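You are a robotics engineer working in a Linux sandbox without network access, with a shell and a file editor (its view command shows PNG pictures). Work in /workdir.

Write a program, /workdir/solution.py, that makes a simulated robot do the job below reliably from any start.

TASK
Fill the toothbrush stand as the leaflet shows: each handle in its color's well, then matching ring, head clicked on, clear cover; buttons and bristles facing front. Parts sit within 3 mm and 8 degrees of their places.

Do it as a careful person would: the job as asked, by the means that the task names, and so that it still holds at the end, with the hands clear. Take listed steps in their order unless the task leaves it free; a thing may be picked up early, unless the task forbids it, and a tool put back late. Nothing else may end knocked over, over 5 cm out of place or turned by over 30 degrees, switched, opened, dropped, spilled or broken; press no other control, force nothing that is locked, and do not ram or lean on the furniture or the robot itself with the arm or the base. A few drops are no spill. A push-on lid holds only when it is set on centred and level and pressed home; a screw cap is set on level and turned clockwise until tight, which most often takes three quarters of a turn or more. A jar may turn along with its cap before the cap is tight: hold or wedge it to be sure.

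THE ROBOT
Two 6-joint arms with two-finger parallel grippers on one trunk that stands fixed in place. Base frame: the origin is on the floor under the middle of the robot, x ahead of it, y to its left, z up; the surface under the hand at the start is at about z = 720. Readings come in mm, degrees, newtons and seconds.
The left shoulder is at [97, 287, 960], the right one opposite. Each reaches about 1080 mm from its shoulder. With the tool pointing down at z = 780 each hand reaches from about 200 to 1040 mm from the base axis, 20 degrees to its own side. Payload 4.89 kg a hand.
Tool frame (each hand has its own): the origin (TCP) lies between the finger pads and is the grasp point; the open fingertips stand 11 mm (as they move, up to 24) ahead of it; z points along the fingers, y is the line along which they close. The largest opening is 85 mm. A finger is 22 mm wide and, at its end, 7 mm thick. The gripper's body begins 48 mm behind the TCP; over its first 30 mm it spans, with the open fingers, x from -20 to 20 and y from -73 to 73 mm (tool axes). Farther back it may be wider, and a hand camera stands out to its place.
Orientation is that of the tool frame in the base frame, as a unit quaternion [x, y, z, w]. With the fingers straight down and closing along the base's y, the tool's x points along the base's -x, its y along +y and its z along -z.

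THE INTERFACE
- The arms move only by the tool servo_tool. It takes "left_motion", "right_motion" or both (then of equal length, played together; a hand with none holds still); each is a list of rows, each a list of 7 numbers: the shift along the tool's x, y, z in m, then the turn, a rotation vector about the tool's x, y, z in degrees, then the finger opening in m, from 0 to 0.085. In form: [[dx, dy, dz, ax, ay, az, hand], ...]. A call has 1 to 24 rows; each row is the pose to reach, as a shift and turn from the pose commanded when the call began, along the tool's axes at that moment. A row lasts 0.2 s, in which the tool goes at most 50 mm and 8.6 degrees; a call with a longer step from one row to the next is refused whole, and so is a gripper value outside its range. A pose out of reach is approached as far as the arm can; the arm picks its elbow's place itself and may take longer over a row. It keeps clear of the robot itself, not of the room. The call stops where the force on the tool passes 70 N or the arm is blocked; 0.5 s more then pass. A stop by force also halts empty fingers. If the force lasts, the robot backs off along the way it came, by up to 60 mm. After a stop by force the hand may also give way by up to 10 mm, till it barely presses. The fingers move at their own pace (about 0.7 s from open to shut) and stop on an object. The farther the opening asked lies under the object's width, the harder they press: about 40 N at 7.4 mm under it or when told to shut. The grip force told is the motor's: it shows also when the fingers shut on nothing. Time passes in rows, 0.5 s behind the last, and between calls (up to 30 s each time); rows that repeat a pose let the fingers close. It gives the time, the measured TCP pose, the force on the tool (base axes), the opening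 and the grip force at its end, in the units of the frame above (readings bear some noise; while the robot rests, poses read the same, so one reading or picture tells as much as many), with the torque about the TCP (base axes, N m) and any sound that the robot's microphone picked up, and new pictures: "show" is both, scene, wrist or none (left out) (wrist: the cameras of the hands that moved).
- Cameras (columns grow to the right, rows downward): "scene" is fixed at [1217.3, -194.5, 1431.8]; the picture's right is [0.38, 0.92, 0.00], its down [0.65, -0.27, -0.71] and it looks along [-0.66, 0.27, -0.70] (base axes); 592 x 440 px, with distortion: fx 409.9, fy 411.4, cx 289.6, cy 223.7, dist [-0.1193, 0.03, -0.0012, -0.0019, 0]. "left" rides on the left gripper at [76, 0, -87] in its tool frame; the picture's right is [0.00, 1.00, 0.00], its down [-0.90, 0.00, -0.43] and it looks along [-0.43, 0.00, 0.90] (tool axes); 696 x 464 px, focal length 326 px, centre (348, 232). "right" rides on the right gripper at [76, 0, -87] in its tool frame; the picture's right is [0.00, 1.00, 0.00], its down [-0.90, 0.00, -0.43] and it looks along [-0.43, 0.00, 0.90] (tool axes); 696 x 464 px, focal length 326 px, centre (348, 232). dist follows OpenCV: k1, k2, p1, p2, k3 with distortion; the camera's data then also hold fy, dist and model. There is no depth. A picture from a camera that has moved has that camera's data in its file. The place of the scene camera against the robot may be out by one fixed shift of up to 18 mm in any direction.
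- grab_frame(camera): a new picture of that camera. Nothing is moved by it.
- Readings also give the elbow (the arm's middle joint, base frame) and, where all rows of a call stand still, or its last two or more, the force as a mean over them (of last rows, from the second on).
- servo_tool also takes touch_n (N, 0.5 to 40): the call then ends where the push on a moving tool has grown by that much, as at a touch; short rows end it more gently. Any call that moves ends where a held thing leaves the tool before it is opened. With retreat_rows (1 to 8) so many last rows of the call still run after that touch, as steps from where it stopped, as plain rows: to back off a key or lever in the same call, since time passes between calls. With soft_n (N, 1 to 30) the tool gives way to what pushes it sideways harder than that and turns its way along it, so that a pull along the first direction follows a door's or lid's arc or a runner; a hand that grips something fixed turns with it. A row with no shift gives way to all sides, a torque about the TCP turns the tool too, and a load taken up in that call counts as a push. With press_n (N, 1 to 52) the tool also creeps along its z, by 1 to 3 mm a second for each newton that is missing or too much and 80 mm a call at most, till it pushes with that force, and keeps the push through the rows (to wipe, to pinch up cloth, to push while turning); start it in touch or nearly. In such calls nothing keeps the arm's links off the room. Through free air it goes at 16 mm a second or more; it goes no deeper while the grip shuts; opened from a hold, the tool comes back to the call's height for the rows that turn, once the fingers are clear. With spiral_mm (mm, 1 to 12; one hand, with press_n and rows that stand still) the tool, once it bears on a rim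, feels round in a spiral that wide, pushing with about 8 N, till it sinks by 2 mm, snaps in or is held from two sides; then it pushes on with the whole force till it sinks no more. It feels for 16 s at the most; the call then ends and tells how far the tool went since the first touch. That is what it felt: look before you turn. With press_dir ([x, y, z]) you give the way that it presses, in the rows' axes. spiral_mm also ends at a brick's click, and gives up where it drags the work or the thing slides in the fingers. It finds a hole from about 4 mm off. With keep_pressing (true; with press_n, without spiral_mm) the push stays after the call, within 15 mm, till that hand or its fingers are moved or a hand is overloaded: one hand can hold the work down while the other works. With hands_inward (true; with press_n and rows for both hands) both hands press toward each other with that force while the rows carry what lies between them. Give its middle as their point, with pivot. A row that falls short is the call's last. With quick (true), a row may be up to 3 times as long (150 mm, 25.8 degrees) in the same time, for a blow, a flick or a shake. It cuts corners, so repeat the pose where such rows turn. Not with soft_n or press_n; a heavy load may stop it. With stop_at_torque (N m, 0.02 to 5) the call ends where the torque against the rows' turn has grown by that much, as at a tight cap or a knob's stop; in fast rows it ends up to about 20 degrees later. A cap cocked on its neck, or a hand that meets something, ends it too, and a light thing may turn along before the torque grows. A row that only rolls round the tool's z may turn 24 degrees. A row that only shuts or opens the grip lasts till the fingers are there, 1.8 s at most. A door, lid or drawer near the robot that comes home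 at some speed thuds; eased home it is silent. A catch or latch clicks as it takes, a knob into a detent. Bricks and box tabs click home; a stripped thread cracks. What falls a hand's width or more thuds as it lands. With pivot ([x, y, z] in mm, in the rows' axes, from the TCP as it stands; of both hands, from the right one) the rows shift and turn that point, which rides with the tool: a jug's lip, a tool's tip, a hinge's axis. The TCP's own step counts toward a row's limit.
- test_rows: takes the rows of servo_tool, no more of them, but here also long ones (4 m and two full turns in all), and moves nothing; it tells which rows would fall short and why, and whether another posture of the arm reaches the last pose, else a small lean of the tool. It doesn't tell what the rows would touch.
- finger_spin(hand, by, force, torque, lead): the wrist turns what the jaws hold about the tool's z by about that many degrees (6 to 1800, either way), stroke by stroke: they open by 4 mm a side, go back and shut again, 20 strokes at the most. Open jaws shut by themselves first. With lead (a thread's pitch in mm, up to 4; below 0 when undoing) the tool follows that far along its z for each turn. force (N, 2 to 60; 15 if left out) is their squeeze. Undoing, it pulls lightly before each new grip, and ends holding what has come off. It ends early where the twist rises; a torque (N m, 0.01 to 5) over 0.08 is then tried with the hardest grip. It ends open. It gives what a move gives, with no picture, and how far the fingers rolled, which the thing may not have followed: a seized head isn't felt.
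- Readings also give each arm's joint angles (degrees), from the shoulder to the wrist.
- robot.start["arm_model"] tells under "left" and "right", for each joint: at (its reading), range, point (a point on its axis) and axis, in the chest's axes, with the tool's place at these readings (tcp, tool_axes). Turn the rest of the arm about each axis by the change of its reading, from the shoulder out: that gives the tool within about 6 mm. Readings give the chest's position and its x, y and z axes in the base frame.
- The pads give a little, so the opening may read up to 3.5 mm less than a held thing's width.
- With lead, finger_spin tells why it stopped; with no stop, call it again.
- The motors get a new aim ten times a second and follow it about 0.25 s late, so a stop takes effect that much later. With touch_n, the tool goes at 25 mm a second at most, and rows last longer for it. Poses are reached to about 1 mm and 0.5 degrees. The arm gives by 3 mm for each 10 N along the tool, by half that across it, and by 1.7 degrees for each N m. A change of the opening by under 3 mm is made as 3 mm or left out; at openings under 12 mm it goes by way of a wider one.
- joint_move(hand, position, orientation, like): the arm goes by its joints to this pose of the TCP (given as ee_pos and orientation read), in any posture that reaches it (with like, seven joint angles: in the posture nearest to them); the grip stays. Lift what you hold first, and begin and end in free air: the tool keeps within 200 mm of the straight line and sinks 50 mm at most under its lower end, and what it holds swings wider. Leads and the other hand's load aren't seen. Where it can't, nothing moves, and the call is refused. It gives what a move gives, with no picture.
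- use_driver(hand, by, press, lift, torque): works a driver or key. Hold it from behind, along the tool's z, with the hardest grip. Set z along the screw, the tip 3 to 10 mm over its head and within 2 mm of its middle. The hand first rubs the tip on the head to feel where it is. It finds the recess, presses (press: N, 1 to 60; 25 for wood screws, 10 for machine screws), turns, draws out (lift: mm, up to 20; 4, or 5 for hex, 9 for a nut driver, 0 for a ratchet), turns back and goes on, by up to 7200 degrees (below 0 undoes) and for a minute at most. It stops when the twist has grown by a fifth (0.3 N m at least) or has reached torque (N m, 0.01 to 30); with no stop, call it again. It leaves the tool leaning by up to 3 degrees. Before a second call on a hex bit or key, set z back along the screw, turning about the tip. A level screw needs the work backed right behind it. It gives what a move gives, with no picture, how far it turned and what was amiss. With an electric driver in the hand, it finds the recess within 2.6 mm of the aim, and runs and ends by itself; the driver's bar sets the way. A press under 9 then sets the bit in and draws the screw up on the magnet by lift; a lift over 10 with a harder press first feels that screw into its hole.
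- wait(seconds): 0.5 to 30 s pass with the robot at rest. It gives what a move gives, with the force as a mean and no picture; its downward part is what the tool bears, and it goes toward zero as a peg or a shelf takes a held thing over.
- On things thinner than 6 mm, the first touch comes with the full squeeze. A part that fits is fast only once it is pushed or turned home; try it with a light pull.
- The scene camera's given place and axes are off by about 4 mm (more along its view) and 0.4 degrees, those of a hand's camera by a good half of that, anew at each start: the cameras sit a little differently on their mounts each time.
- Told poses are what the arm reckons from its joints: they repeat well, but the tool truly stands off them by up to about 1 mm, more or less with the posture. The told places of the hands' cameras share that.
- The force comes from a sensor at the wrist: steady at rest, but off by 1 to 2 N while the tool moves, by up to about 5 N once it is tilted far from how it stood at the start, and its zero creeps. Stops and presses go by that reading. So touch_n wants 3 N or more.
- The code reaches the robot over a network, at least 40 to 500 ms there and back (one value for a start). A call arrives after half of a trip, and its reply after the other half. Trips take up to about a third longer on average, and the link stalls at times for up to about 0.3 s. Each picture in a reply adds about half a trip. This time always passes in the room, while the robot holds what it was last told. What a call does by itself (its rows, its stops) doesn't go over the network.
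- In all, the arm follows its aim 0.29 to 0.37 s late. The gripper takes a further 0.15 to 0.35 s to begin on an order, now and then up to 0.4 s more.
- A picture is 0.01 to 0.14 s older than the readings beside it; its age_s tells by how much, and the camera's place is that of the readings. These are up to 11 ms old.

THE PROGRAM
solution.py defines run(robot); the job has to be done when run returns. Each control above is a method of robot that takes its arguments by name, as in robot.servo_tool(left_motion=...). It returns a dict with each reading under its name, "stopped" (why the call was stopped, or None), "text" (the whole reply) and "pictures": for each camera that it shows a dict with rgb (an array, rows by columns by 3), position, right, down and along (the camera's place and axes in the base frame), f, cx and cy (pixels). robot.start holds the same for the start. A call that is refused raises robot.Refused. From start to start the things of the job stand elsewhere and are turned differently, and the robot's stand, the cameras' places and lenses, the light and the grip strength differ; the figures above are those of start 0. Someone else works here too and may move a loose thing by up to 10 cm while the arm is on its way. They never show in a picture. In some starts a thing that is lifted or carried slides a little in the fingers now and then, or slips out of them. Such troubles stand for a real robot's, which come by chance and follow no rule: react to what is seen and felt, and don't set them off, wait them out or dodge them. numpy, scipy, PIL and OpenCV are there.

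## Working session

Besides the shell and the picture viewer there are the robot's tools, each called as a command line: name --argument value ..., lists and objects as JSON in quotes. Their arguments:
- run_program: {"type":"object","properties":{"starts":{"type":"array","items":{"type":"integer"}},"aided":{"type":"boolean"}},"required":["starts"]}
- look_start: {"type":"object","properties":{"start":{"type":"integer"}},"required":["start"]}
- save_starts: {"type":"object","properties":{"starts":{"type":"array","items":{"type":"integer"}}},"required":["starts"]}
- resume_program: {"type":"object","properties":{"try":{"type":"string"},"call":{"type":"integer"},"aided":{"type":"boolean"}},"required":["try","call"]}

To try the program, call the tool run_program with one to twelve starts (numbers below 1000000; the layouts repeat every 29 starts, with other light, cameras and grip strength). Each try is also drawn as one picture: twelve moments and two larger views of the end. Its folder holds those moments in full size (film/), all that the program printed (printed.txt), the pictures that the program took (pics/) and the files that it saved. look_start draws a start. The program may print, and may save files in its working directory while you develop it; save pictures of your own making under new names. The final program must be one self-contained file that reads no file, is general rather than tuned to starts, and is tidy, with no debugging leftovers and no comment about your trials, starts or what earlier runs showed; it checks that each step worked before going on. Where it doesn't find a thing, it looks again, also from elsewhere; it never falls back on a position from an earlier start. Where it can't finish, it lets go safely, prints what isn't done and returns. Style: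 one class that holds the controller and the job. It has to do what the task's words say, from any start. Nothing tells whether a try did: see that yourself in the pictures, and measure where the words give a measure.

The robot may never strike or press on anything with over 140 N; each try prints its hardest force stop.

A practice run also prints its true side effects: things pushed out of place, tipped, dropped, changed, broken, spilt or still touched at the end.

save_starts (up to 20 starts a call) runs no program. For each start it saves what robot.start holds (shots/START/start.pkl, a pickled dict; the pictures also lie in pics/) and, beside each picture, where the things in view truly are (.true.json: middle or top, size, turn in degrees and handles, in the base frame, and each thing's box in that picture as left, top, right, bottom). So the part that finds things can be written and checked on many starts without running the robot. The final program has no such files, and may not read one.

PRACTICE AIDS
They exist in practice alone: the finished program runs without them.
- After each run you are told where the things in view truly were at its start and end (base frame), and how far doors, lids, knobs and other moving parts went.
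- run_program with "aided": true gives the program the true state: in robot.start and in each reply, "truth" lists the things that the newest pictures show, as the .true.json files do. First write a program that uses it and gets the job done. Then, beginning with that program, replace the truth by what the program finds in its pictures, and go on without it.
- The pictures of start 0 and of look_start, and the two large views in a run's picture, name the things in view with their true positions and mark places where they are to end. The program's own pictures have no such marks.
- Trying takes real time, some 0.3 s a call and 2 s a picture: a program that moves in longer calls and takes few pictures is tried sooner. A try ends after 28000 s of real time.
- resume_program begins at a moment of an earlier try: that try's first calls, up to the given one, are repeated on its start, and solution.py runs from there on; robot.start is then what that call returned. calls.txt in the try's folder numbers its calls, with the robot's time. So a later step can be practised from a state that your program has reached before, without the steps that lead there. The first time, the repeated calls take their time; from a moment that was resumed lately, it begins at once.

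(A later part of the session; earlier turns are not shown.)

```bash
cd /workdir; sed -n 1,340p src/50_class.py
```

```text
# ---------------------------------------------------------------- the controller and the job

class StandFiller:
    """Finds the stand and the parts with the cameras and puts the parts together."""

    def __init__(self, robot):
        self.robot = robot
        self.state = dict(robot.start)
        self.hands = [
            Record(name=name, inward=INWARD[name], opening=85.0, error=np.zeros(6),
                   base=np.add(self.state["chest position"], model["point"][0]),
                   tones=PLAIN_TONES, stand=None, mishaps=[])
            for name, model in self.state["arm_model"].items()]
        self.hand = self.hands[0]
        self.held = None
        self.stand = None
        self.leaflet = None
        self.loose = []
        self.stacks = {colour: [] for colour in COLOURS}
        self.snapped = False
        self.clicked = set()
        self.surveys = 0

    # ------------------------------------------------------------ moving

    def reading(self, name, hand=None):
        return np.array(self.state[f"{(hand or self.hand).name}_{name}"], float)

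    def pose(self, hand=None):
        return (self.reading("ee_pos", hand),
                Rotation.from_quat(self.reading("orientation", hand)).as_matrix())

    def joints(self, hand):
        return joints_for(hand, *self.pose(hand))

    def partner(self, hand):
        return self.hands[hand is self.hands[0]]

    def play(self, rows, **options):
        """Plays rows of shifts and turns; False if they were refused or stopped."""
        rows = [[*np.divide(row[:3], 1000), *row[3:], self.hand.opening / 1000] for row in rows]
        try:
            reply = self.robot.servo_tool(**{f"{self.hand.name}_motion": np.array(rows).tolist()}, **options)
        except self.robot.Refused:
            return False
        self.state.update(reply)
        self.snapped |= "snap" in str(reply.get("heard"))
        return not reply["stopped"]

    def follow(self, poses, step=45.0, **options):
        """Takes the tool through these poses in straight legs; False if it was stopped on the way."""
        way = [self.pose()]
        for position, axes in poses:
            here, frame = way[-1]
            spin = turn_between(frame, axes)
            count = int(max(np.linalg.norm(position - here) / step, np.linalg.norm(spin) / 7.5)) + 1
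            way += [(here + share * (position - here), frame @ turn(share * spin))
                    for share in np.arange(1, count + 1) / count]
        way = way[1:] + way[-1:]
        while way:
            here, frame = self.pose()
            rows = []
            for position, axes in way[:24]:
                spin = turn_between(frame, axes)
                if rows and np.linalg.norm(spin) > 120:
                    break
                rows.append([*(position - here) @ frame, *spin])
            del way[:len(rows)]
            if not self.play(rows, **options):
                return False
        return True

    def move(self, position, axes=None, step=25.0, **options):
        return self.follow([(position, self.pose()[1] if axes is None else axes)], step, **options)

    def rise(self, height, **options):
        return self.move(self.pose()[0] + height * UP, **options)

    def settle(self, position, axes, within=0.35):
        """Moves to a pose in free air and corrects what the arm misses it by."""
        for _ in range(4):
            here, frame = self.pose()
            if (np.linalg.norm(here - position) < within
                    and np.linalg.norm(turn_between(frame, axes)) < 0.8 * within):
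                break
            if not self.move(position, axes):
                return False
        return np.linalg.norm(self.pose()[0] - position) < 2 + within

    def set_fingers(self, opening):
        """Opens or shuts the fingers and tells their width."""
        self.hand.opening = float(opening)
        self.play([[0.0] * 6] * 2)
        return float(self.reading("grip_width"))

    # ------------------------------------------------------------ keeping clear

    def furniture(self):
        """The robot's trunk, the table and the board."""
        solids = [box((10, 0, 750), np.eye(3), (140, 565, 50))]
        solids += [rod(hand.base - 160 * UP, UP, 230, 80) for hand in self.hands]
        return solids + (board_solids(self.stand) if self.stand else [])

    def parts(self, but=None):
        """The parts that are known and not in the hand."""
        return [part for part in sum(self.stacks.values(), self.loose) if part is not but]

    def fixtures(self):
        return board_solids(self.stand) + ([self.leaflet] if self.leaflet else [])

    def things(self, but=None):
        """The board with what stands on and round it, as solids."""
        return self.fixtures() + solids_of(*self.parts(but))

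    def obstacles(self):
        """All that the working hand has to keep clear of, the other arm included."""
        other = self.partner(self.hand)
        solids = arm_solids(other, *self.pose(other)) + self.furniture() + solids_of(*self.parts())
        if self.leaflet:
            return solids + [self.leaflet]
        if self.stand:
            return solids + [box(self.on_stand(0, 370, 0), self.stand.axes, (900, 220, 225)),
                             box(self.on_stand(0, 0, 0), self.stand.axes, (900, 900, 110))]
        return solids + [box((700, 0, ROUGH_TABLE), np.eye(3), (900, 1500, 275))]

    def route(self, goal):
        """Joint values that lead to the goal clear of everything, lifting the arm as needed."""
        start, goal = np.clip([self.joints(self.hand), goal], JOINT_LOW + 0.1, JOINT_HIGH - 0.1)
        balls, solids = hand_balls(self.hand.opening, self.held), self.obstacles()
        raising = np.array([0.0, -1, 0, 0, 0, 0])
        best, least = None, 0.0
        for first, last in sorted(product((0, 4, 9, 15, 24, 36), repeat=2), key=sum):
            path = joint_path(self.hand, [start, start + first * raising, goal + last * raising, goal])
            gaps, steps = clearance(self.hand, path, balls, solids, TRAVEL_GAP), np.arange(len(path))
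            gaps[steps <= first] += max(1 - gaps[0], 0)
            wanted = np.minimum(gaps[0] + 1.5 * steps, gaps[-1] + 1.5 * steps[::-1])
            spare = (gaps / np.clip(wanted, 0.1, TRAVEL_GAP))[1:].min()
            if spare > least:
                best, least = path, spare
            if spare > 0.95:
                break
        return best

    def travel(self, position, axes, within=1.5):
        """Takes the tool to a pose by a clear way; False if there is none."""
        hand = self.hand
        goal = joints_for(hand, position, axes)
        path = self.route(goal) if in_range(goal, 5) else None
        if path is None:
            return False
        chain = arm_chain(hand.base, hand.inward, np.vstack([path[2::2], goal]))
        return self.follow(zip(chain.position, chain.axes)) and self.settle(position, axes, within)

    def parking(self, hand):
        """The pose in which a hand waits, lifted and swung aside from the stand."""
        toward = heading_of(self.stand.origin - hand.base) if self.stand else hand.inward * 35
        heading = np.clip(toward - hand.inward * 65, -70, 70)
        return hand.base + 480 * level(heading) + 200 * UP, pointing(heading)

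    def park(self):
        return self.travel(*self.parking(self.hand), 8)

    def work_with(self, hand):
        if hand is not self.hand:
            self.park()
            self.hand, self.stand = hand, hand.stand or self.stand

    # ------------------------------------------------------------ looking

    def on_stand(self, x, y, z):
        return self.stand.origin + self.stand.axes @ (x, y, z)

    def look(self):
        """A new picture of the working hand's camera, with the fingers masked out."""
        hand = self.hand
        view = view_of(self.robot.grab_frame(camera=hand.name)["pictures"][hand.name], hand.tones)
        remount(view, hand.error)
        view.tool = self.pose()
        hide_hand(view, self.reading("grip_width"))
        return view

    def look_from(self, eye, target, heading=None, subject=None):
        """A picture of the target from as near to the eye point as the arm gets, or None."""
        hand, wanted = self.hand, unit(eye - target)
        sides = [wanted] + [unit(level(around) * np.tan(np.radians(lean)) + UP)
                            for lean in range(5, 70, 10) for around in range(0, 360, 15)]
        side, scale, roll = np.array(list(product(range(len(sides)), (1, 1.25, 1.6), range(0, 360, 20)))).T
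        rays = target + np.array(sides)[:, None] * np.arange(30, 200, 12.0)[:, None]
        screens = solids_of(*self.beside(subject)) if subject else []
        screened = least_gap(rays, np.zeros(rays.shape[1]), screens, 18)[side.astype(int)] < 18
        sides = np.array(sides)[side.astype(int)]
        axes = frame_of(-sides, -level(roll)) @ turn((0, 14, 0))
        positions = target + sides * np.linalg.norm(eye - target) * scale[:, None] - axes @ CAMERA_PLACE
        joints = arm_joints(hand.base, hand.inward, positions, axes)
        costs = angle_between(sides, wanted) + 50 * (scale - 1) + 45 * screened + (
            0.04 * abs(joints - self.joints(hand)).sum(1) if heading is None else 0.2 * abs(wrap(roll - heading)))
        usable = np.flatnonzero(in_range(joints) & (axes[:, 2, 2] < -0.6))
        balls, solids = hand_balls(hand.opening, self.held), self.obstacles()
        for batch in np.array_split(usable[np.argsort(costs[usable])], len(usable) // 100 + 1)[:20]:
            for index in batch[clearance(hand, joints[batch], balls, solids, 15) >= 15][:1]:
                if self.travel(positions[index], axes[index], 8):
                    return self.look()
        return None

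    def find_stand(self):
        """Finds the stand roughly: in the first pictures, else in new ones from elsewhere."""
        views = [view_of(picture) for picture in self.state["pictures"].values()]
        stand = spot_stand(views, 0.13)
        for self.hand in self.hands:
            self.move(self.pose()[0] * (1, 1, 0) + (ROUGH_TABLE + 380) * UP)
        for swing, hand in product((0, 35, -35), self.hands):
            if stand is None:
                self.work_with(hand)
                heading = hand.inward * (15 + swing)
                target = hand.base + 650 * level(heading) - 200 * UP
                view = self.look_from(target - 200 * level(heading) + 480 * UP, target, heading)
                stand = view and spot_stand([view], 0.09)
        self.stand = stand
        return stand is not None

    def over_stand(self, height):
        """Joint values that point the tool at the stand from this far, as upright as may be; or None."""
        hand = self.hand
        axes = np.array([pointing(heading_of(self.stand.origin - hand.base), tilt) for tilt in range(0, 50, 5)])
        joints = arm_joints(hand.base, hand.inward, self.stand.origin - height * axes[..., 2], axes)
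        return next(iter(joints[in_range(joints) & (joints[:, 2] > 25)]), None)

    def feel_stand(self):
        """The height of the stand's top where the fingertips touch it, or None."""
        joints = self.over_stand(150)
        chain = arm_chain(self.hand.base, self.hand.inward, joints[None])
        start, axes = chain.position[0], chain.axes[0]
        self.set_fingers(14)
        if not self.travel(start, axes):
            return None
        corners = np.array(list(product((-11, 11), (-14, 14), [fingertip(14)]))) @ axes.T
        touching = self.stand.origin - corners[np.argmin(corners[:, 2])] * UP - corners.mean(0) * (1, 1, 0)
        felt = self.move(touching + 15 * UP, touch_n=8) and not self.move(touching - 16 * UP, step=2, touch_n=4)
        position, axes = self.pose()
        self.move(start)
        self.set_fingers(85)
        return position[2] + corners[:, 2].min() if felt else None

    def calibrate(self):
        """Fits the working hand's camera, and the stand as that hand has it, to pictures between
        which only the wrist rolls, and to a touch."""
        hand, views = self.hand, []
        for height, rolls in ((270, (-120, 0, 120)), (150, (120, 0, -120))):
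            joints = self.over_stand(height)
            for roll in rolls if joints is not None else ():
                chain = arm_chain(hand.base, hand.inward, np.r_[joints[:5], roll][None])
                if self.travel(chain.position[0], chain.axes[0], 8):
                    views.append(self.look())
        stand = spot_stand(views, 0.06)
        if not stand or len(views) < 4:
            return
        hand.tones = tones_of(views, stand)
        for view in views:
            balance(view, hand.tones)
        stand = fit_stand(views, stand, (20, 20, 20, 10), MOUNTING_SLACK)
        if not stand:
            return
        self.stand, other = stand, self.partner(hand).stand
        height = self.feel_stand() or other and other.origin[2]
        if height:
            stand.origin[2] = height
            stand = fit_stand(views, stand, (5, 5, 0, 2), MOUNTING_SLACK) or stand
            self.stand, hand.stand, hand.error = stand, stand, stand.error

    def track_stand(self, views):
        """If the stand has been shifted, shifts what is known of it and of the parts in it."""
        old, slack = self.hand.stand, (10, 10, 0, 3)
        new = fit_stand(views, old, slack)
        if not new:
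            new = spot_stand(views, 0.06)
            new = new and fit_stand(views, Record(origin=np.r_[new.origin[:2], old.origin[2]], axes=new.axes), slack)
        if new and max(np.linalg.norm(new.origin - old.origin), 2 * angle_between(new.axes[0], old.axes[0])) > 2.5:
            axes = new.axes @ old.axes.T
            shift = new.origin - axes @ old.origin
            for stand in [hand.stand for hand in self.hands if hand.stand]:
                stand.origin, stand.axes = shift + axes @ stand.origin, axes @ stand.axes
            for stack in self.stacks.values():
                stack[:] = [carried(part, shift, axes) for part in stack]

    def survey(self):
        """Looks at the whole table, from other sides each time, and finds the parts not yet seated."""
        swing = (0, 70, -70, 180)[self.surveys % 4]
        self.surveys += 1
        self.set_fingers(85)
        views = []
        for eye, aim, heading in SURVEY:
            target = self.on_stand(*aim, MAT)
            views.append(self.look_from(target + turn(swing * UP) @ (self.on_stand(*eye) - target), target,
                                        heading_of(self.stand.axes[:, 0]) + heading + swing))
        views = [view for view in views if view]
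        if views:
            self.track_stand(views)
            self.leaflet = find_leaflet(views, self.stand) or self.leaflet
            wanted = [(kind, colour if kind in NAMED else None)
                      for kind in ("handle", "cover", "head", "ring") for colour in COLOURS
                      if all(part.kind != kind for part in self.stacks[colour])]
            self.loose = []
            self.loose = find_parts(views, self.stand, wanted, self.parts(), self.fixtures())

    def close_views(self, part):
        """Two near pictures of a part."""
        kind = KINDS[part.kind]
        target = part.foot + kind.eye * part.axes[:, 2]
        facing = self.hand.base - target
        if 10 < tilt_of(part) < 170:
            facing = part.axes[:, 2] * np.copysign(1, part.axes[2, 2])
        elif part.kind in FRONTED:
            facing = part.axes[:, 0] if part.kind == "handle" else -self.stand.axes[:, 1]
        distance = 165 + BODIES[part.kind][0] / 3
        views = [self.look_from(target + distance * unit(
            level(heading_of(facing) + around) * np.tan(np.radians(lean)) + UP), target, subject=part)
            for around, lean in kind.sights]
        return [view for view in views if view]

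    def well_at(self, part):
        """The colour of the well in or over which the part is, or None."""
        return next((colour for colour, x in WELL_X.items()
                     if np.linalg.norm((self.on_stand(x, 0, 0) - part.foot)[:2]) < 10), None)

    def beside(self, part):
        """The known parts other than this one and those that it sits on."""
        well = self.well_at(part)
        return [other for other in self.parts(but=part) if not well or self.well_at(other) != well]

    def measure(self, part):
        """Goes near a part and notes its exact pose; False if it isn't about there."""
        views = []
        for _ in range(3):
            views += self.close_views(part)
            if not views:
                return False
            if not any(part is other for other in self.loose):
                play, guesses = 0.05, [part]
```

```bash
cd /workdir; sed -n 340,700p src/50_class.py; cat dev/tail_log.py; cat dev/verify.py
```

```text
                play, guesses = 0.05, [part]
            elif self.well_at(part):
                play, guesses = 2, [raised(part, height) for height in (0, *KINDS[part.kind].snags)]
            else:
                spots = part.foot + part.axes[:, 2] * BODIES[part.kind][0] / 2 + [
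                    (x, y, 0) for x, y in product(range(-21, 22, 7), repeat=2)]
                bodies = bodies_near(views, self.stand, part.kind, part.colour, spots, self.things(but=part))
                play, guesses = 0, [part] + [likened(body, part) for body in bodies]
            found, share = best_fit(views, guesses, play, self.beside(part), self.stand)
            if share < FAIR:
                return False
            well_seen = part.kind != "handle" or angle_between(found.axes[:, 0], part.axes[:, 0]) < 35
            part.foot, part.axes = found.foot, found.axes
            if well_seen:
                break
        return True

    # ------------------------------------------------------------ taking and setting down

    def seat_for(self, kind, well):
        """Where a part of this kind belongs: in the well, or on the handle that stands in it."""
        stack, seat = self.stacks[well], KINDS[kind].seat
        foot = self.on_stand(WELL_X[well], 0, WELL_FLOOR + seat)
        if stack:
            foot[:2] = (stack[0].foot + seat * stack[0].axes[:, 2])[:2]
        return Record(kind=kind, colour=well if kind in NAMED else None, well=well, foot=foot,
                      axes=self.stand.axes @ turn(-90 * UP), entry=KINDS[kind].entry, drop=KINDS[kind].drop)

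    def rests_for(self, part):
        """Free places on the mat where the part can be stood or laid, to be taken with another grip."""
        length, radius, things = SHAPES[part.kind][-1][1], SHAPES[part.kind][0][2], self.things(but=part)[2:]
        places = grid_of(self.stand, np.arange(-270, 271, 15.0), np.arange(-150, -69, 10.0), MAT).reshape(-1, 3)
        merit = (least_gap(places[:, None] + 10 * UP, np.zeros(1), things, 55)
                 - 0.04 * np.linalg.norm(places - (part.foot + self.stand.origin) / 2, axis=1))
        lying = turn((90 - tilt_of(part)) * level(heading_of(part.axes[:, 2]) + 90)) @ part.axes
        rests = []
        for _ in range(4):
            place = places[np.argmax(merit)]
            merit[np.linalg.norm(places - place, axis=1) < 90] = -np.inf
            poses = [(place + radius * UP - axes[:, 2] * length / 2, axes)
                     for axes in turn(np.arange(0, 360, 45)[:, None] * UP) @ lying]
            for foot, axes in [(place, np.eye(3))] + poses:
                spine = foot + np.linspace(0, length, 15)[:, None] * axes[:, 2]
                if (least_gap(spine[None], np.full(15, radius), things, 5)[0] >= 5
                        and np.ptp(support_under(self.stand, spine)) == 0):
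                    rests.append(Record(kind=part.kind, colour=part.colour, well=None, foot=foot, axes=axes,
                                        entry=12.0, drop=np.inf))
        return rests

    def plan(self, part, goal, worst=2 * WRONG_TURN_COST, placed=None):
        """The best grip of either hand that brings the part, as it is or as it will be placed, to
        the goal; None if none is cheaper than worst."""
        fixed, loose, best = self.furniture(), [self.leaflet] if self.leaflet else [], None
        for other in self.parts(but=part):
            (fixed if goal.well and self.well_at(other) == goal.well else loose).extend(solids_of(other))
        for hand in sorted(self.hands, key=lambda hand: hand is not self.hand):
            extra = CHANGE_OF_HAND_COST * (hand is not self.hand)
            waiting = arm_solids(self.partner(hand), *self.parking(self.partner(hand)))
            plan = hand.stand and best_plan(hand, placed or part, goal, fixed + waiting, loose, worst - extra)
            if plan:
                plan.cost += extra
                best, worst = plan, plan.cost
        return best

    def plan_for(self, part, seat):
        """The grip that brings the part to its seat, or else to a rest from which it gets there."""
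        best = self.plan(part, seat)
        worst = 3 * WRONG_TURN_COST if best is None else best.cost - REST_COST
        for rest in self.rests_for(part):
            if worst < 2 * REST_COST and best:
                break
            first = self.plan(part, rest, worst - 50)
            second = first and self.plan(part, seat, worst - first.cost, first.goal)
            if second:
                best, worst = first, first.cost + second.cost
        return best

    def holds(self, kind):
        kind = KINDS[kind]
        return kind.squeeze + 1 < self.reading("grip_width") < kind.width + 3

    def hold_as(self, part):
        position, axes = self.pose()
        self.held = carried(part, -position @ axes, axes.T)

    def grip(self, part, plan):
        """Grips the part; False if it isn't where it was or isn't gripped."""
        kind = KINDS[part.kind]
        self.set_fingers(spread_for(part.kind))
        if not self.travel(part.foot + part.axes @ plan.position + kind.lift * UP, part.axes @ plan.axes):
            return False
        seen, share = fit_part([self.look()], part, (0.5, 0.05, 0.02, 0.1), self.beside(part), self.stand)
        if share < FAIR and not self.well_at(part) or np.linalg.norm(seen.foot - part.foot) > 3:
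            return False
        position, axes = seen.foot + seen.axes @ plan.position, seen.axes @ plan.axes
        clear = self.move(position + 5 * UP, axes, touch_n=7) and self.settle(position + 5 * UP, axes)
        if clear and not self.move(position, axes, touch_n=5):
            self.rise(1.5)
        if clear:
            self.set_fingers(kind.squeeze)
        if not (clear and self.holds(part.kind)):
            self.set_fingers(spread_for(part.kind))
            self.rise(kind.lift)
            return False
        self.hold_as(seen)
        self.held.foot[1] = 0.0
        self.held.axes = frame_of(unit(self.held.axes[:, 2] * (1, 0, 1)), self.held.axes[:, 0])
        return True

    def release(self, lift=0.0):
        """Opens the fingers and lifts them clear."""
        kind, self.held = KINDS[self.held.kind], None
        self.set_fingers(kind.width + 7)
        self.rise(max(lift, kind.lift))

    def tool_for(self, goal):
        """The tool's pose that has the held part at the goal."""
        axes = goal.axes @ self.held.axes.T
        return goal.foot - axes @ self.held.foot, axes

    def push(self):
        return self.reading("contact_force")[2]

    def aim(self, goal):
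        """From one picture over the goal: how the part sits in the fingers, and where its seat is."""
        view, held = self.look(), carried(self.held, *self.pose())
        if held.kind in ("handle", "cover"):
            held, share = held_fit(view, held)
            if share > FAIR:
                self.hold_as(held)
        if not goal.well:
            return
        self.track_stand([view])
        stack = self.stacks[goal.well]
        if stack:
            handle, share = fit_part([view], stack[0], (0.5, 0.05, 0.02, 0.1), self.parts(but=stack[0]) + [held],
                                     self.stand)
            stack[0] = handle if share > FAIR else stack[0]
            goal.foot = self.seat_for(goal.kind, goal.well).foot
        else:
            stand = fit_stand([view], self.stand, (1, 1, 0, 0.1)) or self.stand
            goal.foot = stand.origin + stand.axes @ (WELL_X[goal.well], 0, WELL_FLOOR)

    def height_at(self, goal):
        """How high over the goal the held part is."""
        return self.pose()[0][2] - self.tool_for(goal)[0][2]

    def lower(self, goal, bottom):
        """Lowers the held part till it touches; from a rim it is lifted and tried a little aside."""
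        position, axes = self.tool_for(goal)
        over = position + (goal.entry + 6) * UP
        if not (self.move(over, axes, touch_n=7) and self.settle(over, axes)):
            return
        touch = 9 if goal.kind == "handle" else 5
        self.move(position + bottom * UP, axes, step=5, touch_n=touch)
        for aside, around in product((1.5, 3), (90, 270, 30, 210, 150, 330)):
            if not (goal.drop < self.height_at(goal) < goal.entry + 4 and self.holds(goal.kind)):
                break
            self.rise(7)
            spot = position + aside * level(heading_of(axes[:, 1]) + around)
            self.follow([(spot + height * UP, axes) for height in (self.height_at(goal), bottom)], 5, touch_n=touch)

    def nudge(self, height):
        self.play([[*(height * UP) @ self.pose()[1], 0, 0, 0]] * 2)

    def click(self, goal):
        """Presses the held head down its shaft till it snaps, and eases off."""
        for _ in range(16):
            if self.snapped or self.push() > 55 or self.height_at(goal) < -8:
                break
            self.nudge(-3 if self.push() < 40 else -1.5)
        for _ in range(8):
            if self.push() > 5:
                self.nudge(self.push() / 3)
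        if self.snapped:
            self.clicked.add(goal.well)

    def put(self, goal, true=True):
        """Carries the held part to the goal and leaves it there; False if it doesn't get there.

        A head is pressed home only if it is turned true; else it is left loose on its shaft.
        """
        on_shaft, self.snapped, top = goal.kind == "head" and goal.well, False, goal.entry + 25
        for _ in range(3):
            position, axes = self.tool_for(goal)
            if not (self.holds(goal.kind) and self.travel(position + top * UP, axes) and self.holds(goal.kind)):
                break
            self.aim(goal)
            if np.linalg.norm(self.tool_for(goal)[0] - position) > 10:
                continue
            self.lower(goal, goal.drop - 2 if on_shaft and not true else -4)
            if self.height_at(goal) < goal.drop and self.holds(goal.kind):
                if on_shaft and true:
                    self.click(goal)
                self.loose.append(raised(goal, 0))
                self.release(top)
                return True
            self.rise(top - self.height_at(goal))
        return False

    def set_aside(self):
        """Stands the held part on a free place, or else leaves it on what lies under it; False if
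        it has left the fingers."""
        spins = turn(np.arange(0, 360, 15.0)[:, None] * UP)
        positions, axes = spins @ (-self.held.foot @ self.held.axes), spins @ self.held.axes.T
        for rest in self.rests_for(carried(self.held, *self.pose())):
            if not self.holds(rest.kind):
                return False
            costs = way_costs(self.hand, rest, positions, axes, setting_steps(rest), self.furniture(),
                              self.things()[2:])
            rest.axes = rest.axes @ spins[np.argmin(costs)]
            if np.isfinite(costs.min()) and self.put(rest):
                return True
        if not self.holds(self.held.kind):
            return False
        self.rise(self.on_stand(0, 0, TABLE)[2] - self.pose()[0][2], touch_n=4)
        self.loose.append(carried(self.held, *self.pose()))
        self.release(100)
        return True

    def carry(self, part, plan):
        """Takes the part to the plan's goal, or aside if it won't go there. Gives the part as it
        is left, or None if it has slipped from the fingers."""
        if not self.grip(part, plan):
            self.hand.mishaps.append((part.foot + part.axes @ plan.position, part.axes @ plan.axes))
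            return part
        kind = KINDS[part.kind]
        self.loose = [other for other in self.loose if other is not part]
        self.rise(20, step=10)
        self.rise(max(kind.lift, bool(self.well_at(part)) * (kind.entry + 25)) - 20)
        if self.put(plan.goal, plan.true):
            return self.loose[-1]
        self.hand.mishaps.append(self.tool_for(plan.goal))
        if self.set_aside():
            return self.loose[-1]
        self.held = None
        return None

    # ------------------------------------------------------------ the job

    def turn_of(self, part):
        """How far a part that has a front is turned from the stand's front."""
        return wrap(heading_of(part.axes[:, 0]) - heading_of(-self.stand.axes[:, 1])) * (part.kind in FRONTED)

    def sits_right(self, part, seat, turn_allowed):
        """Whether a measured part is on its seat, upright, and turned by no more than is allowed."""
        off = part.foot - seat.foot
        return (max(np.linalg.norm(off[:2]), abs(off[2])) < CLOSE_ENOUGH and tilt_of(part) < UPRIGHT_ENOUGH
                and abs(self.turn_of(part)) < turn_allowed)

    def face_front(self, well):
        """Turns the handle in its well, by the head if that is on, till both face front."""
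        fronted = [part for part in self.stacks[well] if part.kind in FRONTED]
        for _ in range(3):
            error = np.mean([self.turn_of(part) for part in fronted])
            part, goal = fronted[-1], self.seat_for(fronted[-1].kind, well)
            goal.foot, goal.axes = part.foot, turn(-error * UP) @ part.axes
            plan = abs(error) > TRUE_ENOUGH and self.plan(part, goal, WRONG_TURN_COST)
            if not plan:
                break
            self.work_with(plan.hand)
            if self.grip(part, plan):
                self.move(*self.tool_for(goal))
                self.release()
            for part in fronted:
                self.measure(part)

    def choose(self, seat, shunned):
        """The nearest loose part for a seat, other than at the shunned places; or None."""
        fitting = [part for part in self.loose if (part.kind, part.colour) == (seat.kind, seat.colour)
                   and all(np.linalg.norm(part.foot - place) > 20 for place in shunned)]
        return min(fitting, key=lambda part: np.linalg.norm((part.foot - seat.foot)[:2]), default=None)

    def fill(self, kind, well):
        """Gets a part of this kind onto its seat at this well, and sees that it sits right."""
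        part, shunned, searches = None, [], 0
        for _ in range(14):
            seat = self.seat_for(kind, well)
            part = part or self.choose(seat, shunned)
            if part is None or not self.measure(part):
                part, searches = None, searches + 1
                if searches > 4:
                    break
                self.survey()
            elif self.sits_right(part, seat, 20) or kind == "head" and well in self.clicked:
                self.loose = [other for other in self.loose if other is not part]
                self.stacks[well].append(raised(part, seat.foot[2] - part.foot[2]))
                if kind == "ring":
                    self.measure(self.stacks[well][0])
                if kind != "cover":
                    self.face_front(well)
                break
            else:
                plan = self.plan_for(part, seat)
                if plan is None:
                    shunned.append(part.foot)
                    part = None
                elif plan.hand is not self.hand:
                    self.work_with(plan.hand)
                else:
                    part = self.carry(part, plan)
                    if part is None:
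                        self.survey()

    def run(self):
        if self.find_stand():
            self.hand = min(self.hands, key=lambda hand: np.linalg.norm(self.on_stand(0, -100, 0) - hand.base))
            for hand in 2 * [self.partner(self.hand), self.hand]:
                if not hand.stand:
                    self.work_with(hand)
                    self.calibrate()
        ready = [hand for hand in self.hands if hand.stand]
        if not ready:
            print("Nothing is done: the stand was not found.")
            return
        self.work_with(self.hand if self.hand.stand else ready[0])
        self.survey()
        for (count, kind), well in product(enumerate(KINDS), 2 * COLOURS):
            if len(self.stacks[well]) == count:
                self.fill(kind, well)
        self.park()
        for well, stack in self.stacks.items():
            for count, kind in enumerate(KINDS):
                if count >= len(stack) or not self.sits_right(stack[count], self.seat_for(kind, well), TURN_ALLOWED):
                    print(f"Not done: the {kind} at the {well} well.")


def run(robot):
    StandFiller(robot).run()


# ---- development only
import pickle as _pickle, time as _time, traceback as _tb, sys as _sys
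np.set_printoptions(precision=2, suppress=True, linewidth=220)
_T0 = _time.time()
_LOG = open("log.txt", "w")
_J = Record(job=None, n=0, calls=[], truth=None, depth=0, quiet=False, notes=[], surveying=0)


def _fmt(v):
    if isinstance(v, Record) and hasattr(v, "foot"):
        a = v.axes[:, 2]
        yaw = wrap(heading_of(v.axes[:, 0]) + 90)
        mid = v.foot + a * {"handle": 70.5, "ring": 4, "head": 36, "cover": 43}[v.kind]
        return f"<{v.colour or ''} {v.kind} {mid[0]:.1f},{mid[1]:.1f},{mid[2]:.1f} y{yaw:.1f} T{tilt_of(v):.1f}@{heading_of(a):.0f}>"
    if isinstance(v, Record) and hasattr(v, "true"):
        z = v.axes[:, 2]
        return f"<plan {v.hand.name} c{v.cost:.0f} pos{v.position} tilt{angle_between(z, -UP):.0f} cam{heading_of(v.axes[:, 0]):.0f} true{v.true} to {v.goal.well or _fmt(v.goal)}>"
    if isinstance(v, Record) and hasattr(v, "origin"):
        return f"<stand {v.origin} {heading_of(v.axes[:, 0]):.2f} {getattr(v, 'error', '')}>"
    if isinstance(v, Record):
        return getattr(v, "name", None) or f"v{getattr(v, 'n', '')}"
    if isinstance(v, (tuple, list)):
        return "(" + " ".join(map(_fmt, v)) + ")" if len(v) < 20 else f"[{len(v)}]"
    return f"{v:.2f}" if isinstance(v, (float, np.floating)) else str(v)


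def _say(text):
    _LOG.write(f"{_J.n:4d} {'  ' * _J.depth}{text}\n")
    _LOG.flush()


def _true(p):
    mid = p.foot + p.axes[:, 2] * {"handle": 70.5, "ring": 4, "head": 36, "cover": 43}[p.kind]
    c = [t for t in _J.truth or () if p.kind in t["name"] and (not p.colour or t["name"].startswith(p.colour))]
    if not c:
        return ""
    t = min(c, key=lambda t: np.linalg.norm(t["centre"] - mid))
    return f" TRUE {t['centre']} y{t['yaw']} T{t['tilt']} d{np.round(mid - t['centre'], 1)}"


class _Robot:
    def __init__(self, robot):
        self._r, self.start, self.Refused = robot, robot.start, robot.Refused
        _J.calls.append(("start", {}, self._slim(robot.start)))

    def _slim(self, reply):
        out = dict(reply)
        out["pictures"] = {k: {**p, "rgb": cv2.imencode(".png", np.asarray(p["rgb"]))[1]} if _J.n == 0 else {**p, "rgb": None}
                           for k, p in reply.get("pictures", {}).items()}
        return out

    def __getattr__(self, name):
        def call(**k):
            reply = getattr(self._r, name)(**k)
            _J.n += 1
            _J.calls.append((name, k, self._slim(reply)))
            if reply.get("truth") and reply.get("pictures"):
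                _J.truth = reply["truth"]
            if reply.get("stopped") or reply.get("heard"):
                h = _J.job.hand.name
                _say(f"! {reply.get('stopped')} {reply.get('heard')} at {reply.get(h + '_ee_pos')} F{reply.get(h + '_contact_force')}")
            return reply
        return call


def _wrap(owner, name, show, enter=False):
    inner = owner[name] if isinstance(owner, dict) else getattr(owner, name)

    def outer(*a, **k):
        if enter:
            _say(f"> {name} {_fmt([a[i] for i in show if i < len(a)])} t={_J.job.state['t']:.0f}")
        if name == "aim":
            _J.nominal = carried(_J.job.held, *_J.job.pose())
        quiet = _J.quiet
        _J.quiet = quiet or name in ("best_fit", "survey", "held_fit")
        _J.depth += 1
        _J.surveying += name == "survey"
        t = _time.process_time()
        try:
            out = inner(*a, **k)
        finally:
            _J.depth -= 1
            _J.surveying -= name == "survey"
            _J.quiet = quiet
        if quiet and name in ("fit_part", "bodies_near") or _J.surveying and name != "survey" and name != "look" and name != "fit_stand":
            return out
        first = out[0] if isinstance(out, tuple) else out
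        extra = _true(first) if isinstance(first, Record) and hasattr(first, "foot") else ""
        if name in ("band_seen", "ring_reversed"):
            _J.notes.append(round(float(out), 2))
            return out
        if name == "best_fit":
            extra, _J.notes = extra + f" {_J.notes or ''}", []
        if name == "look":
            out.n = _J.n
            return out
        if name in ("travel", "look_from", "measure", "grip", "put") and out:
            return out
        if name in ("set_fingers", "lower", "click"):
            extra = (f" h={_J.job.height_at(a[1]):.1f}" if name != "set_fingers" else "") + f" at {_J.job.pose()[0]} F{_J.job.reading('contact_force')} grip {_J.job.reading('grip_width')} {_J.job.reading('finger_force')}"
        if name == "aim":
            extra = f" nominal {_fmt(_J.nominal)}{_true(_J.nominal)} goal {a[1].foot}"
        if name == "survey":
            extra = "".join("\n         " + _fmt(p) + _true(p) for p in _J.job.loose)
        _say(f"{name} {'' if enter else _fmt([a[i] for i in show if i < len(a)])} -> {_fmt(out)}{extra} [{_time.process_time() - t:.1f}s]")
        return out
    if isinstance(owner, dict):
        owner[name] = outer
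    else:
        setattr(owner, name, outer)


for _n, _s in dict(fit_part=(0,), best_fit=(0,), held_fit=(), fit_stand=(), ring_reversed=(), band_seen=()).items():
    _wrap(globals(), _n, _s)
for _n in "look travel look_from set_fingers lower click plan_for survey find_stand calibrate grip put face_front measure feel_stand aim set_aside".split():
    if hasattr(StandFiller, _n):
        _wrap(StandFiller, _n, (1,) if _n in ("set_fingers", "travel") else ())
_wrap(StandFiller, "fill", (1, 2), True)


def run(robot):
    _J.job = StandFiller(_Robot(robot))
    try:
        _J.job.run()
    except Exception:
        _say(_tb.format_exc())
        print(_tb.format_exc()[-600:])
    _say(f"real {_time.time() - _T0:.0f}")
    _say(f"end t={_J.job.state['t']}")
    _pickle.dump([(h.name, h.stand, h.tones) for h in _J.job.hands], open("hands.pkl", "wb"))
    _pickle.dump(_J.calls, open("calls.pkl", "wb"))
from data import *
def check(d):
    s=start_of(d); st=true_stand(s); fs=sorted(survey_files(d),key=lambda f:int(os.path.basename(f).split('_')[0]))
    cams=[json.load(open(f.replace('.png','.json'))) for f in fs]; num=[int(os.path.basename(f).split('_')[0]) for f in fs]
    cal={}
    for hand in ('left','right'):
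        vs=[wrist(f) for f in [f for f in fs if hand in f][:6]]; tones=tones_of(vs,st)
        for v in vs: balance(v,tones)
        cal[hand]=(tones,fit_stand(vs,st,(20,20,0,5),MOUNTING_SLACK))
    def views_at(z,c):
        out=[]
        for f,cam,n in zip(fs,cams,num):
            hand='left' if 'left' in f else 'right'; S=cal[hand][1]; t=S.origin+S.axes@(WELL_X[c],0,z-766)
            A=np.column_stack([cam[k] for k in ('right','down','along')]); l=(t-cam['position'])@A
            if l[2]>100 and np.hypot(l[0],l[1]-l[2]*np.tan(np.radians(-11.45)))<5 and l[2]<330: out.append((n,f,hand))
        return [(n,wrist(f,cal[h][0],cal[h][1].error),cal[h][1]) for n,f,h in out[-2:]]
    ims=[];txt=[]
    def crop(v,p,half,w=110,h=110):
        c=project(v,p); k=h/2/half*((p-v.position)@v.axes[:,2])/326
        up=unit(project(v,p+UP)-c); R=np.array([[-up[1],up[0]],[-up[0],-up[1]]])*k
        return cv2.warpAffine(np.uint8(v.rgb[...,::-1]),np.float32(np.c_[R,(w/2,h/2)-R@c]),(w,h),flags=cv2.INTER_CUBIC)
    for c in COLOURS:
        col=np.zeros((220,300,3),np.uint8); t=c[0]
        rv=views_at(857,c)
        if rv:
            S=rv[0][2]; ring=Record(kind='ring',colour=c,foot=S.origin+S.axes@(WELL_X[c],0,87),axes=np.eye(3))
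            t+=' r%s'%'/'.join('%.2f'%face_radius(v,ring,8.)[0] for _,v,_ in rv)
            for i,(n,v,_) in enumerate(rv): col[110*i:110*i+110,:110]=crop(v,ring.foot+6*UP,17)
        hv=views_at(911,c)
        if hv:
            S=hv[0][2]; head=Record(kind='head',colour=None,foot=S.origin+S.axes@(WELL_X[c],0,95),axes=S.axes@turn(-90*UP))
            q,sh=measured([v for _,v,_ in hv],head,2,[],S); t+=' h y%.0f z%+.1f s%.1f'%(wrap(heading_of(q.axes[:,0])-heading_of(head.axes[:,0])),q.foot[2]-head.foot[2],sh)
            col[:,110:205]=crop(hv[-1][1],head.foot+30*UP,40,95,220)
        cv=views_at(896,c)
        if cv: col[:,205:]=crop(cv[-1][1],head.foot+25*UP,52,95,220)
        ims.append(col); txt.append(t)
    print(s,' | '.join(txt),'| printed:',open(d+'/printed.txt').read().strip() or '-')
    row=np.hstack(ims); cv2.putText(row,str(s),(2,14),0,.5,(0,255,255),1); return row
rows=[check(d) for a in sys.argv[1:] for d in sorted(glob.glob(f'/workdir/runs/{a}*'),key=start_of)]
cv2.imwrite('/workdir/pics/m.png',np.vstack(rows))
```

run_program --starts '[291,298,299,303]' --aided false

```text
start 291: the program ran to its end; ended at 1263 s after 668 calls; force stops 0; side effects: none; picture: runs/021_start291/film.png
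truly, at the start (base frame, mm): pink sonic handle middle [880.0, 68.0, 803.0], turned -30.0 degrees; pink name ring middle [453.0, -109.0, 736.0], turned 127.0 degrees; brush cover middle [597.0, 130.0, 775.0], turned 69.0 degrees; blue sonic handle middle [480.0, 68.0, 803.0], turned 40.0 degrees; blue name ring middle [880.0, -87.0, 736.0], turned 0.0 degrees; brush cover middle [545.0, -15.0, 775.0], turned -107.0 degrees; yellow sonic handle middle [955.0, 68.0, 803.0], turned 60.0 degrees; yellow name ring middle [621.0, -122.0, 736.0], turned 16.0 degrees; brush cover middle [926.0, -124.0, 775.0], turned -150.0 degrees; green sonic handle middle [405.0, 68.0, 803.0], turned -55.0 degrees; green name ring middle [815.0, -87.0, 736.0], turned 0.0 degrees; brush cover middle [824.0, 177.0, 733.0], turned -8.0 degrees; sonic brush head middle [590.0, -37.0, 768.0], turned 25.0 degrees; sonic brush head middle [650.0, -37.0, 768.0], turned -40.0 degrees; sonic brush head middle [710.0, -38.0, 768.0], turned 10.0 degrees; sonic brush head middle [770.0, -37.0, 768.0], turned 55.0 degrees
truly, at the end (base frame, mm): pink sonic handle middle [588.0, 63.0, 809.0], turned 0.0 degrees; brush cover middle [588.0, 63.0, 896.0], turned 9.0 degrees; blue sonic handle middle [649.0, 63.0, 809.0], turned 0.0 degrees; brush cover middle [650.0, 63.0, 896.0], turned -62.0 degrees; yellow sonic handle middle [711.0, 63.0, 809.0], turned 1.0 degrees; brush cover middle [774.0, 64.0, 896.0], turned -136.0 degrees; green sonic handle middle [773.0, 63.0, 809.0], turned 0.0 degrees; brush cover middle [711.0, 63.0, 896.0], turned 128.0 degrees

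start 298: the program ran to its end; ended at 1186 s after 662 calls; force stops 0; side effects: none; picture: runs/021_start298/film.png
truly, at the start (base frame, mm): pink sonic handle middle [880.0, 68.0, 803.0], turned -30.0 degrees; pink name ring middle [607.0, -136.0, 736.0], turned -136.0 degrees; brush cover middle [534.0, -71.0, 775.0], turned -56.0 degrees; blue sonic handle middle [480.0, 68.0, 803.0], turned 40.0 degrees; blue name ring middle [858.0, -95.0, 736.0], turned -18.0 degrees; brush cover middle [439.0, 124.0, 775.0], turned 0.0 degrees; yellow sonic handle middle [955.0, 68.0, 803.0], turned 60.0 degrees; yellow name ring middle [437.0, -128.0, 736.0], turned 57.0 degrees; brush cover middle [762.0, 131.0, 775.0], turned -175.0 degrees; green sonic handle middle [405.0, 68.0, 803.0], turned -55.0 degrees; green name ring middle [839.0, -183.0, 724.0], turned 76.0 degrees; brush cover middle [898.0, 17.0, 775.0], turned -9.0 degrees; sonic brush head middle [590.0, -37.0, 768.0], turned 25.0 degrees; sonic brush head middle [650.0, -37.0, 768.0], turned -40.0 degrees; sonic brush head middle [710.0, -38.0, 768.0], turned 10.0 degrees; sonic brush head middle [770.0, -37.0, 768.0], turned 55.0 degrees
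truly, at the end (base frame, mm): pink sonic handle middle [588.0, 63.0, 809.0], turned 0.0 degrees; brush cover middle [588.0, 64.0, 896.0], turned -56.0 degrees; blue sonic handle middle [649.0, 63.0, 809.0], turned -1.0 degrees; brush cover middle [774.0, 63.0, 896.0], turned -14.0 degrees; yellow sonic handle middle [711.0, 63.0, 809.0], turned 0.0 degrees; brush cover middle [649.0, 63.0, 896.0], turned -114.0 degrees; green sonic handle middle [773.0, 62.0, 809.0], turned 0.0 degrees; green name ring middle [774.0, 63.0, 857.0], turned 106.0 degrees; brush cover middle [711.0, 63.0, 896.0], turned 1.0 degrees

start 299: the program ran to its end; ended at 1380 s after 704 calls; force stops 0; side effects: none; picture: runs/021_start299/film.png
truly, at the start (base frame, mm): pink sonic handle middle [880.0, 68.0, 803.0], turned -30.0 degrees; pink name ring middle [450.0, -109.0, 736.0], turned -80.0 degrees; brush cover middle [601.0, 166.0, 763.0], turned -159.0 degrees; blue sonic handle middle [480.0, 68.0, 803.0], turned 40.0 degrees; blue name ring middle [880.0, -87.0, 736.0], turned 0.0 degrees; brush cover middle [466.0, 115.0, 775.0], turned -100.0 degrees; yellow sonic handle middle [955.0, 68.0, 803.0], turned 60.0 degrees; yellow name ring middle [516.0, -151.0, 724.0], turned 107.0 degrees; brush cover middle [899.0, 125.0, 775.0], turned -144.0 degrees; green sonic handle middle [405.0, 68.0, 803.0], turned -55.0 degrees; green name ring middle [815.0, -87.0, 736.0], turned 0.0 degrees; brush cover middle [931.0, -82.0, 775.0], turned 54.0 degrees; sonic brush head middle [590.0, -37.0, 768.0], turned 25.0 degrees; sonic brush head middle [650.0, -37.0, 768.0], turned -40.0 degrees; sonic brush head middle [710.0, -38.0, 768.0], turned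 10.0 degrees; sonic brush head middle [770.0, -37.0, 768.0], turned 55.0 degrees
truly, at the end (base frame, mm): pink sonic handle middle [588.0, 63.0, 809.0], turned 0.0 degrees; brush cover middle [588.0, 62.0, 896.0], turned -115.0 degrees; blue sonic handle middle [650.0, 63.0, 809.0], turned 1.0 degrees; brush cover middle [649.0, 63.0, 896.0], turned -99.0 degrees; yellow sonic handle middle [711.0, 63.0, 809.0], turned 0.0 degrees; brush cover middle [712.0, 63.0, 896.0], turned -145.0 degrees; green sonic handle middle [773.0, 63.0, 809.0], turned 0.0 degrees; brush cover middle [773.0, 62.0, 896.0], turned 67.0 degrees

start 303: the program ran to its end; ended at 1125 s after 618 calls; force stops 0; side effects: none; picture: runs/021_start303/film.png
truly, at the start (base frame, mm): pink sonic handle middle [880.0, 68.0, 803.0], turned -30.0 degrees; pink name ring middle [609.0, -109.0, 736.0], turned 76.0 degrees; brush cover middle [535.0, 179.0, 733.0], turned 0.0 degrees; blue sonic handle middle [480.0, 68.0, 803.0], turned 40.0 degrees; blue name ring middle [880.0, -87.0, 736.0], turned 0.0 degrees; brush cover middle [484.0, 0.0, 775.0], turned 11.0 degrees; yellow sonic handle middle [955.0, 68.0, 803.0], turned 60.0 degrees; yellow name ring middle [397.0, -125.0, 736.0], turned -144.0 degrees; brush cover middle [850.0, -17.0, 775.0], turned 0.0 degrees; green sonic handle middle [405.0, 68.0, 803.0], turned -55.0 degrees; green name ring middle [815.0, -87.0, 736.0], turned 0.0 degrees; brush cover middle [948.0, -75.0, 775.0], turned 149.0 degrees; sonic brush head middle [590.0, -37.0, 768.0], turned 25.0 degrees; sonic brush head middle [650.0, -37.0, 768.0], turned -40.0 degrees; sonic brush head middle [710.0, -38.0, 768.0],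 turned 10.0 degrees; sonic brush head middle [770.0, -37.0, 768.0], turned 55.0 degrees
truly, at the end (base frame, mm): pink sonic handle middle [587.0, 63.0, 809.0], turned 0.0 degrees; brush cover middle [587.0, 62.0, 896.0], turned 12.0 degrees; blue sonic handle middle [650.0, 63.0, 809.0], turned -2.0 degrees; brush cover middle [650.0, 63.0, 896.0], turned 12.0 degrees; yellow sonic handle middle [711.0, 63.0, 809.0], turned -3.0 degrees; brush cover middle [710.0, 63.0, 896.0], turned 15.0 degrees; green sonic handle middle [773.0, 63.0, 809.0], turned 0.0 degrees; brush cover middle [773.0, 63.0, 896.0], turned 164.0 degrees
```

```bash
cd /workdir; diff solution.py dev/good_019.py && echo same; ls runs | tail -8; cd dev; python verify.py 021
```

```text
same
020_start36
020_start53
020_start58
020_start62
021_start291
021_start298
021_start299
021_start303
291 p r8.02/7.79 h y-0 z-0.2 s0.9 | b r8.00/7.73 h y1 z-0.4 s0.7 | y r8.01/7.85 h y-0 z-0.6 s0.9 | g r8.01/7.79 h y-0 z-0.9 s0.9 | printed: -
298 p r8.04/7.81 h y-0 z+0.6 s0.9 | b r8.13/7.84 h y-1 z+0.5 s0.8 | y r8.18/7.95 h y4 z+0.5 s0.8 | g r8.03/7.54 h y0 z+0.6 s0.9 | printed: -
299 p r8.02/7.78 h y-0 z-0.9 s0.9 | b r8.18/7.71 h y1 z-1.5 s0.8 | y r8.08/7.80 h y-0 z-1.2 s0.8 | g r7.96/7.77 h y-0 z-1.0 s0.9 | printed: -
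303 p r8.01/7.78 h y-0 z-0.0 s0.8 | b r8.02/7.77 h y-0 z-0.3 s0.8 | y r8.01/7.96 h y-1 z-0.1 s0.9 | g r7.97/7.71 h y4 z+0.0 s0.7 | printed: -
```

View /workdir/pics/m.png

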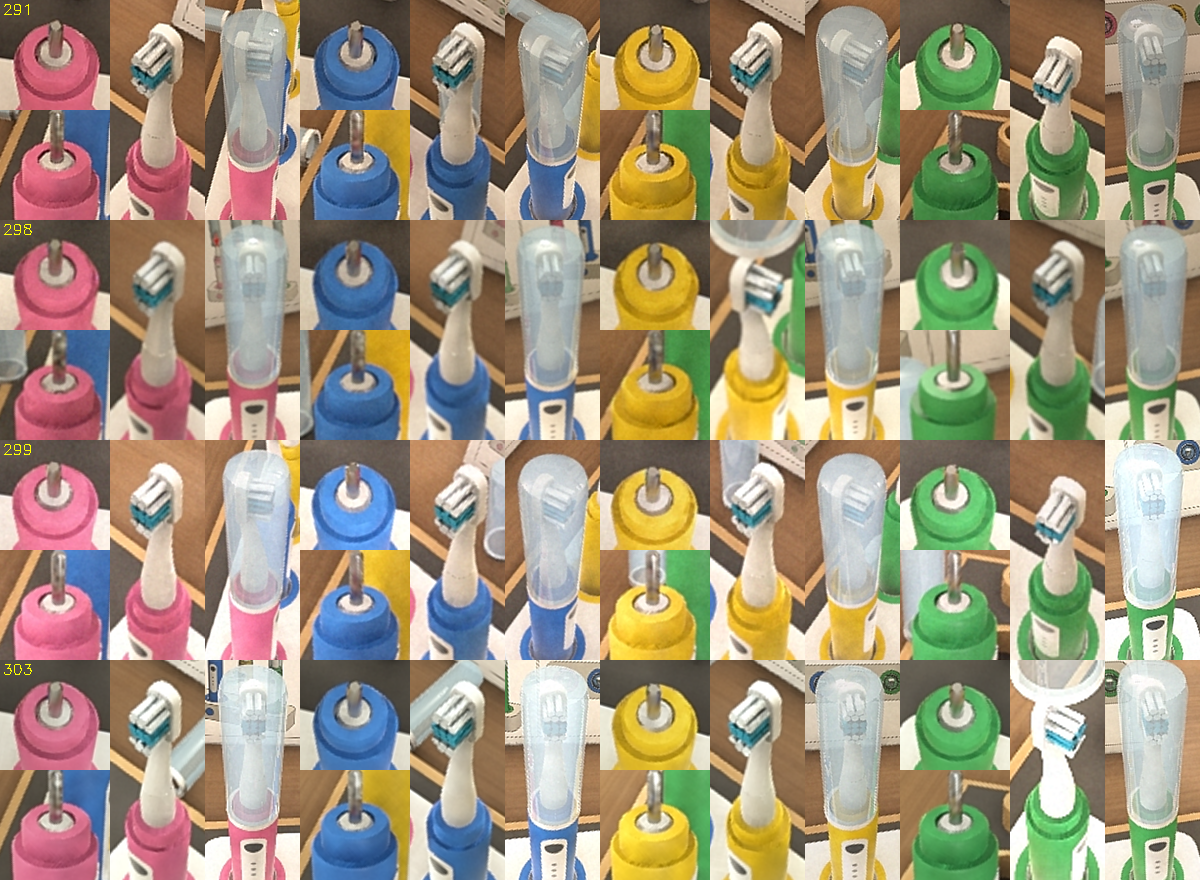

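```bash
cd /workdir; for d in runs/021_*; do echo $d; grep -c -i snap $d/calls.txt; grep -i -c thud $d/calls.txt; done; head -20 runs/021_start291/calls.txt
```

```text
runs/021_start291
0
0
runs/021_start298
0
0
runs/021_start299
0
0
runs/021_start303
0
0
1 1.8 s servo_tool
2 3.6 s servo_tool
3 8.0 s servo_tool
4 12.3 s servo_tool
5 14.3 s servo_tool
6 14.4 s grab_frame
7 19.3 s servo_tool
8 19.5 s grab_frame
9 23.8 s servo_tool
10 25.1 s servo_tool
11 25.2 s grab_frame
12 27.3 s servo_tool
13 27.5 s grab_frame
14 32.4 s servo_tool
15 32.5 s grab_frame
16 36.8 s servo_tool
17 38.2 s servo_tool
18 38.3 s grab_frame
19 41.2 s servo_tool
20 46.2 s servo_tool
```

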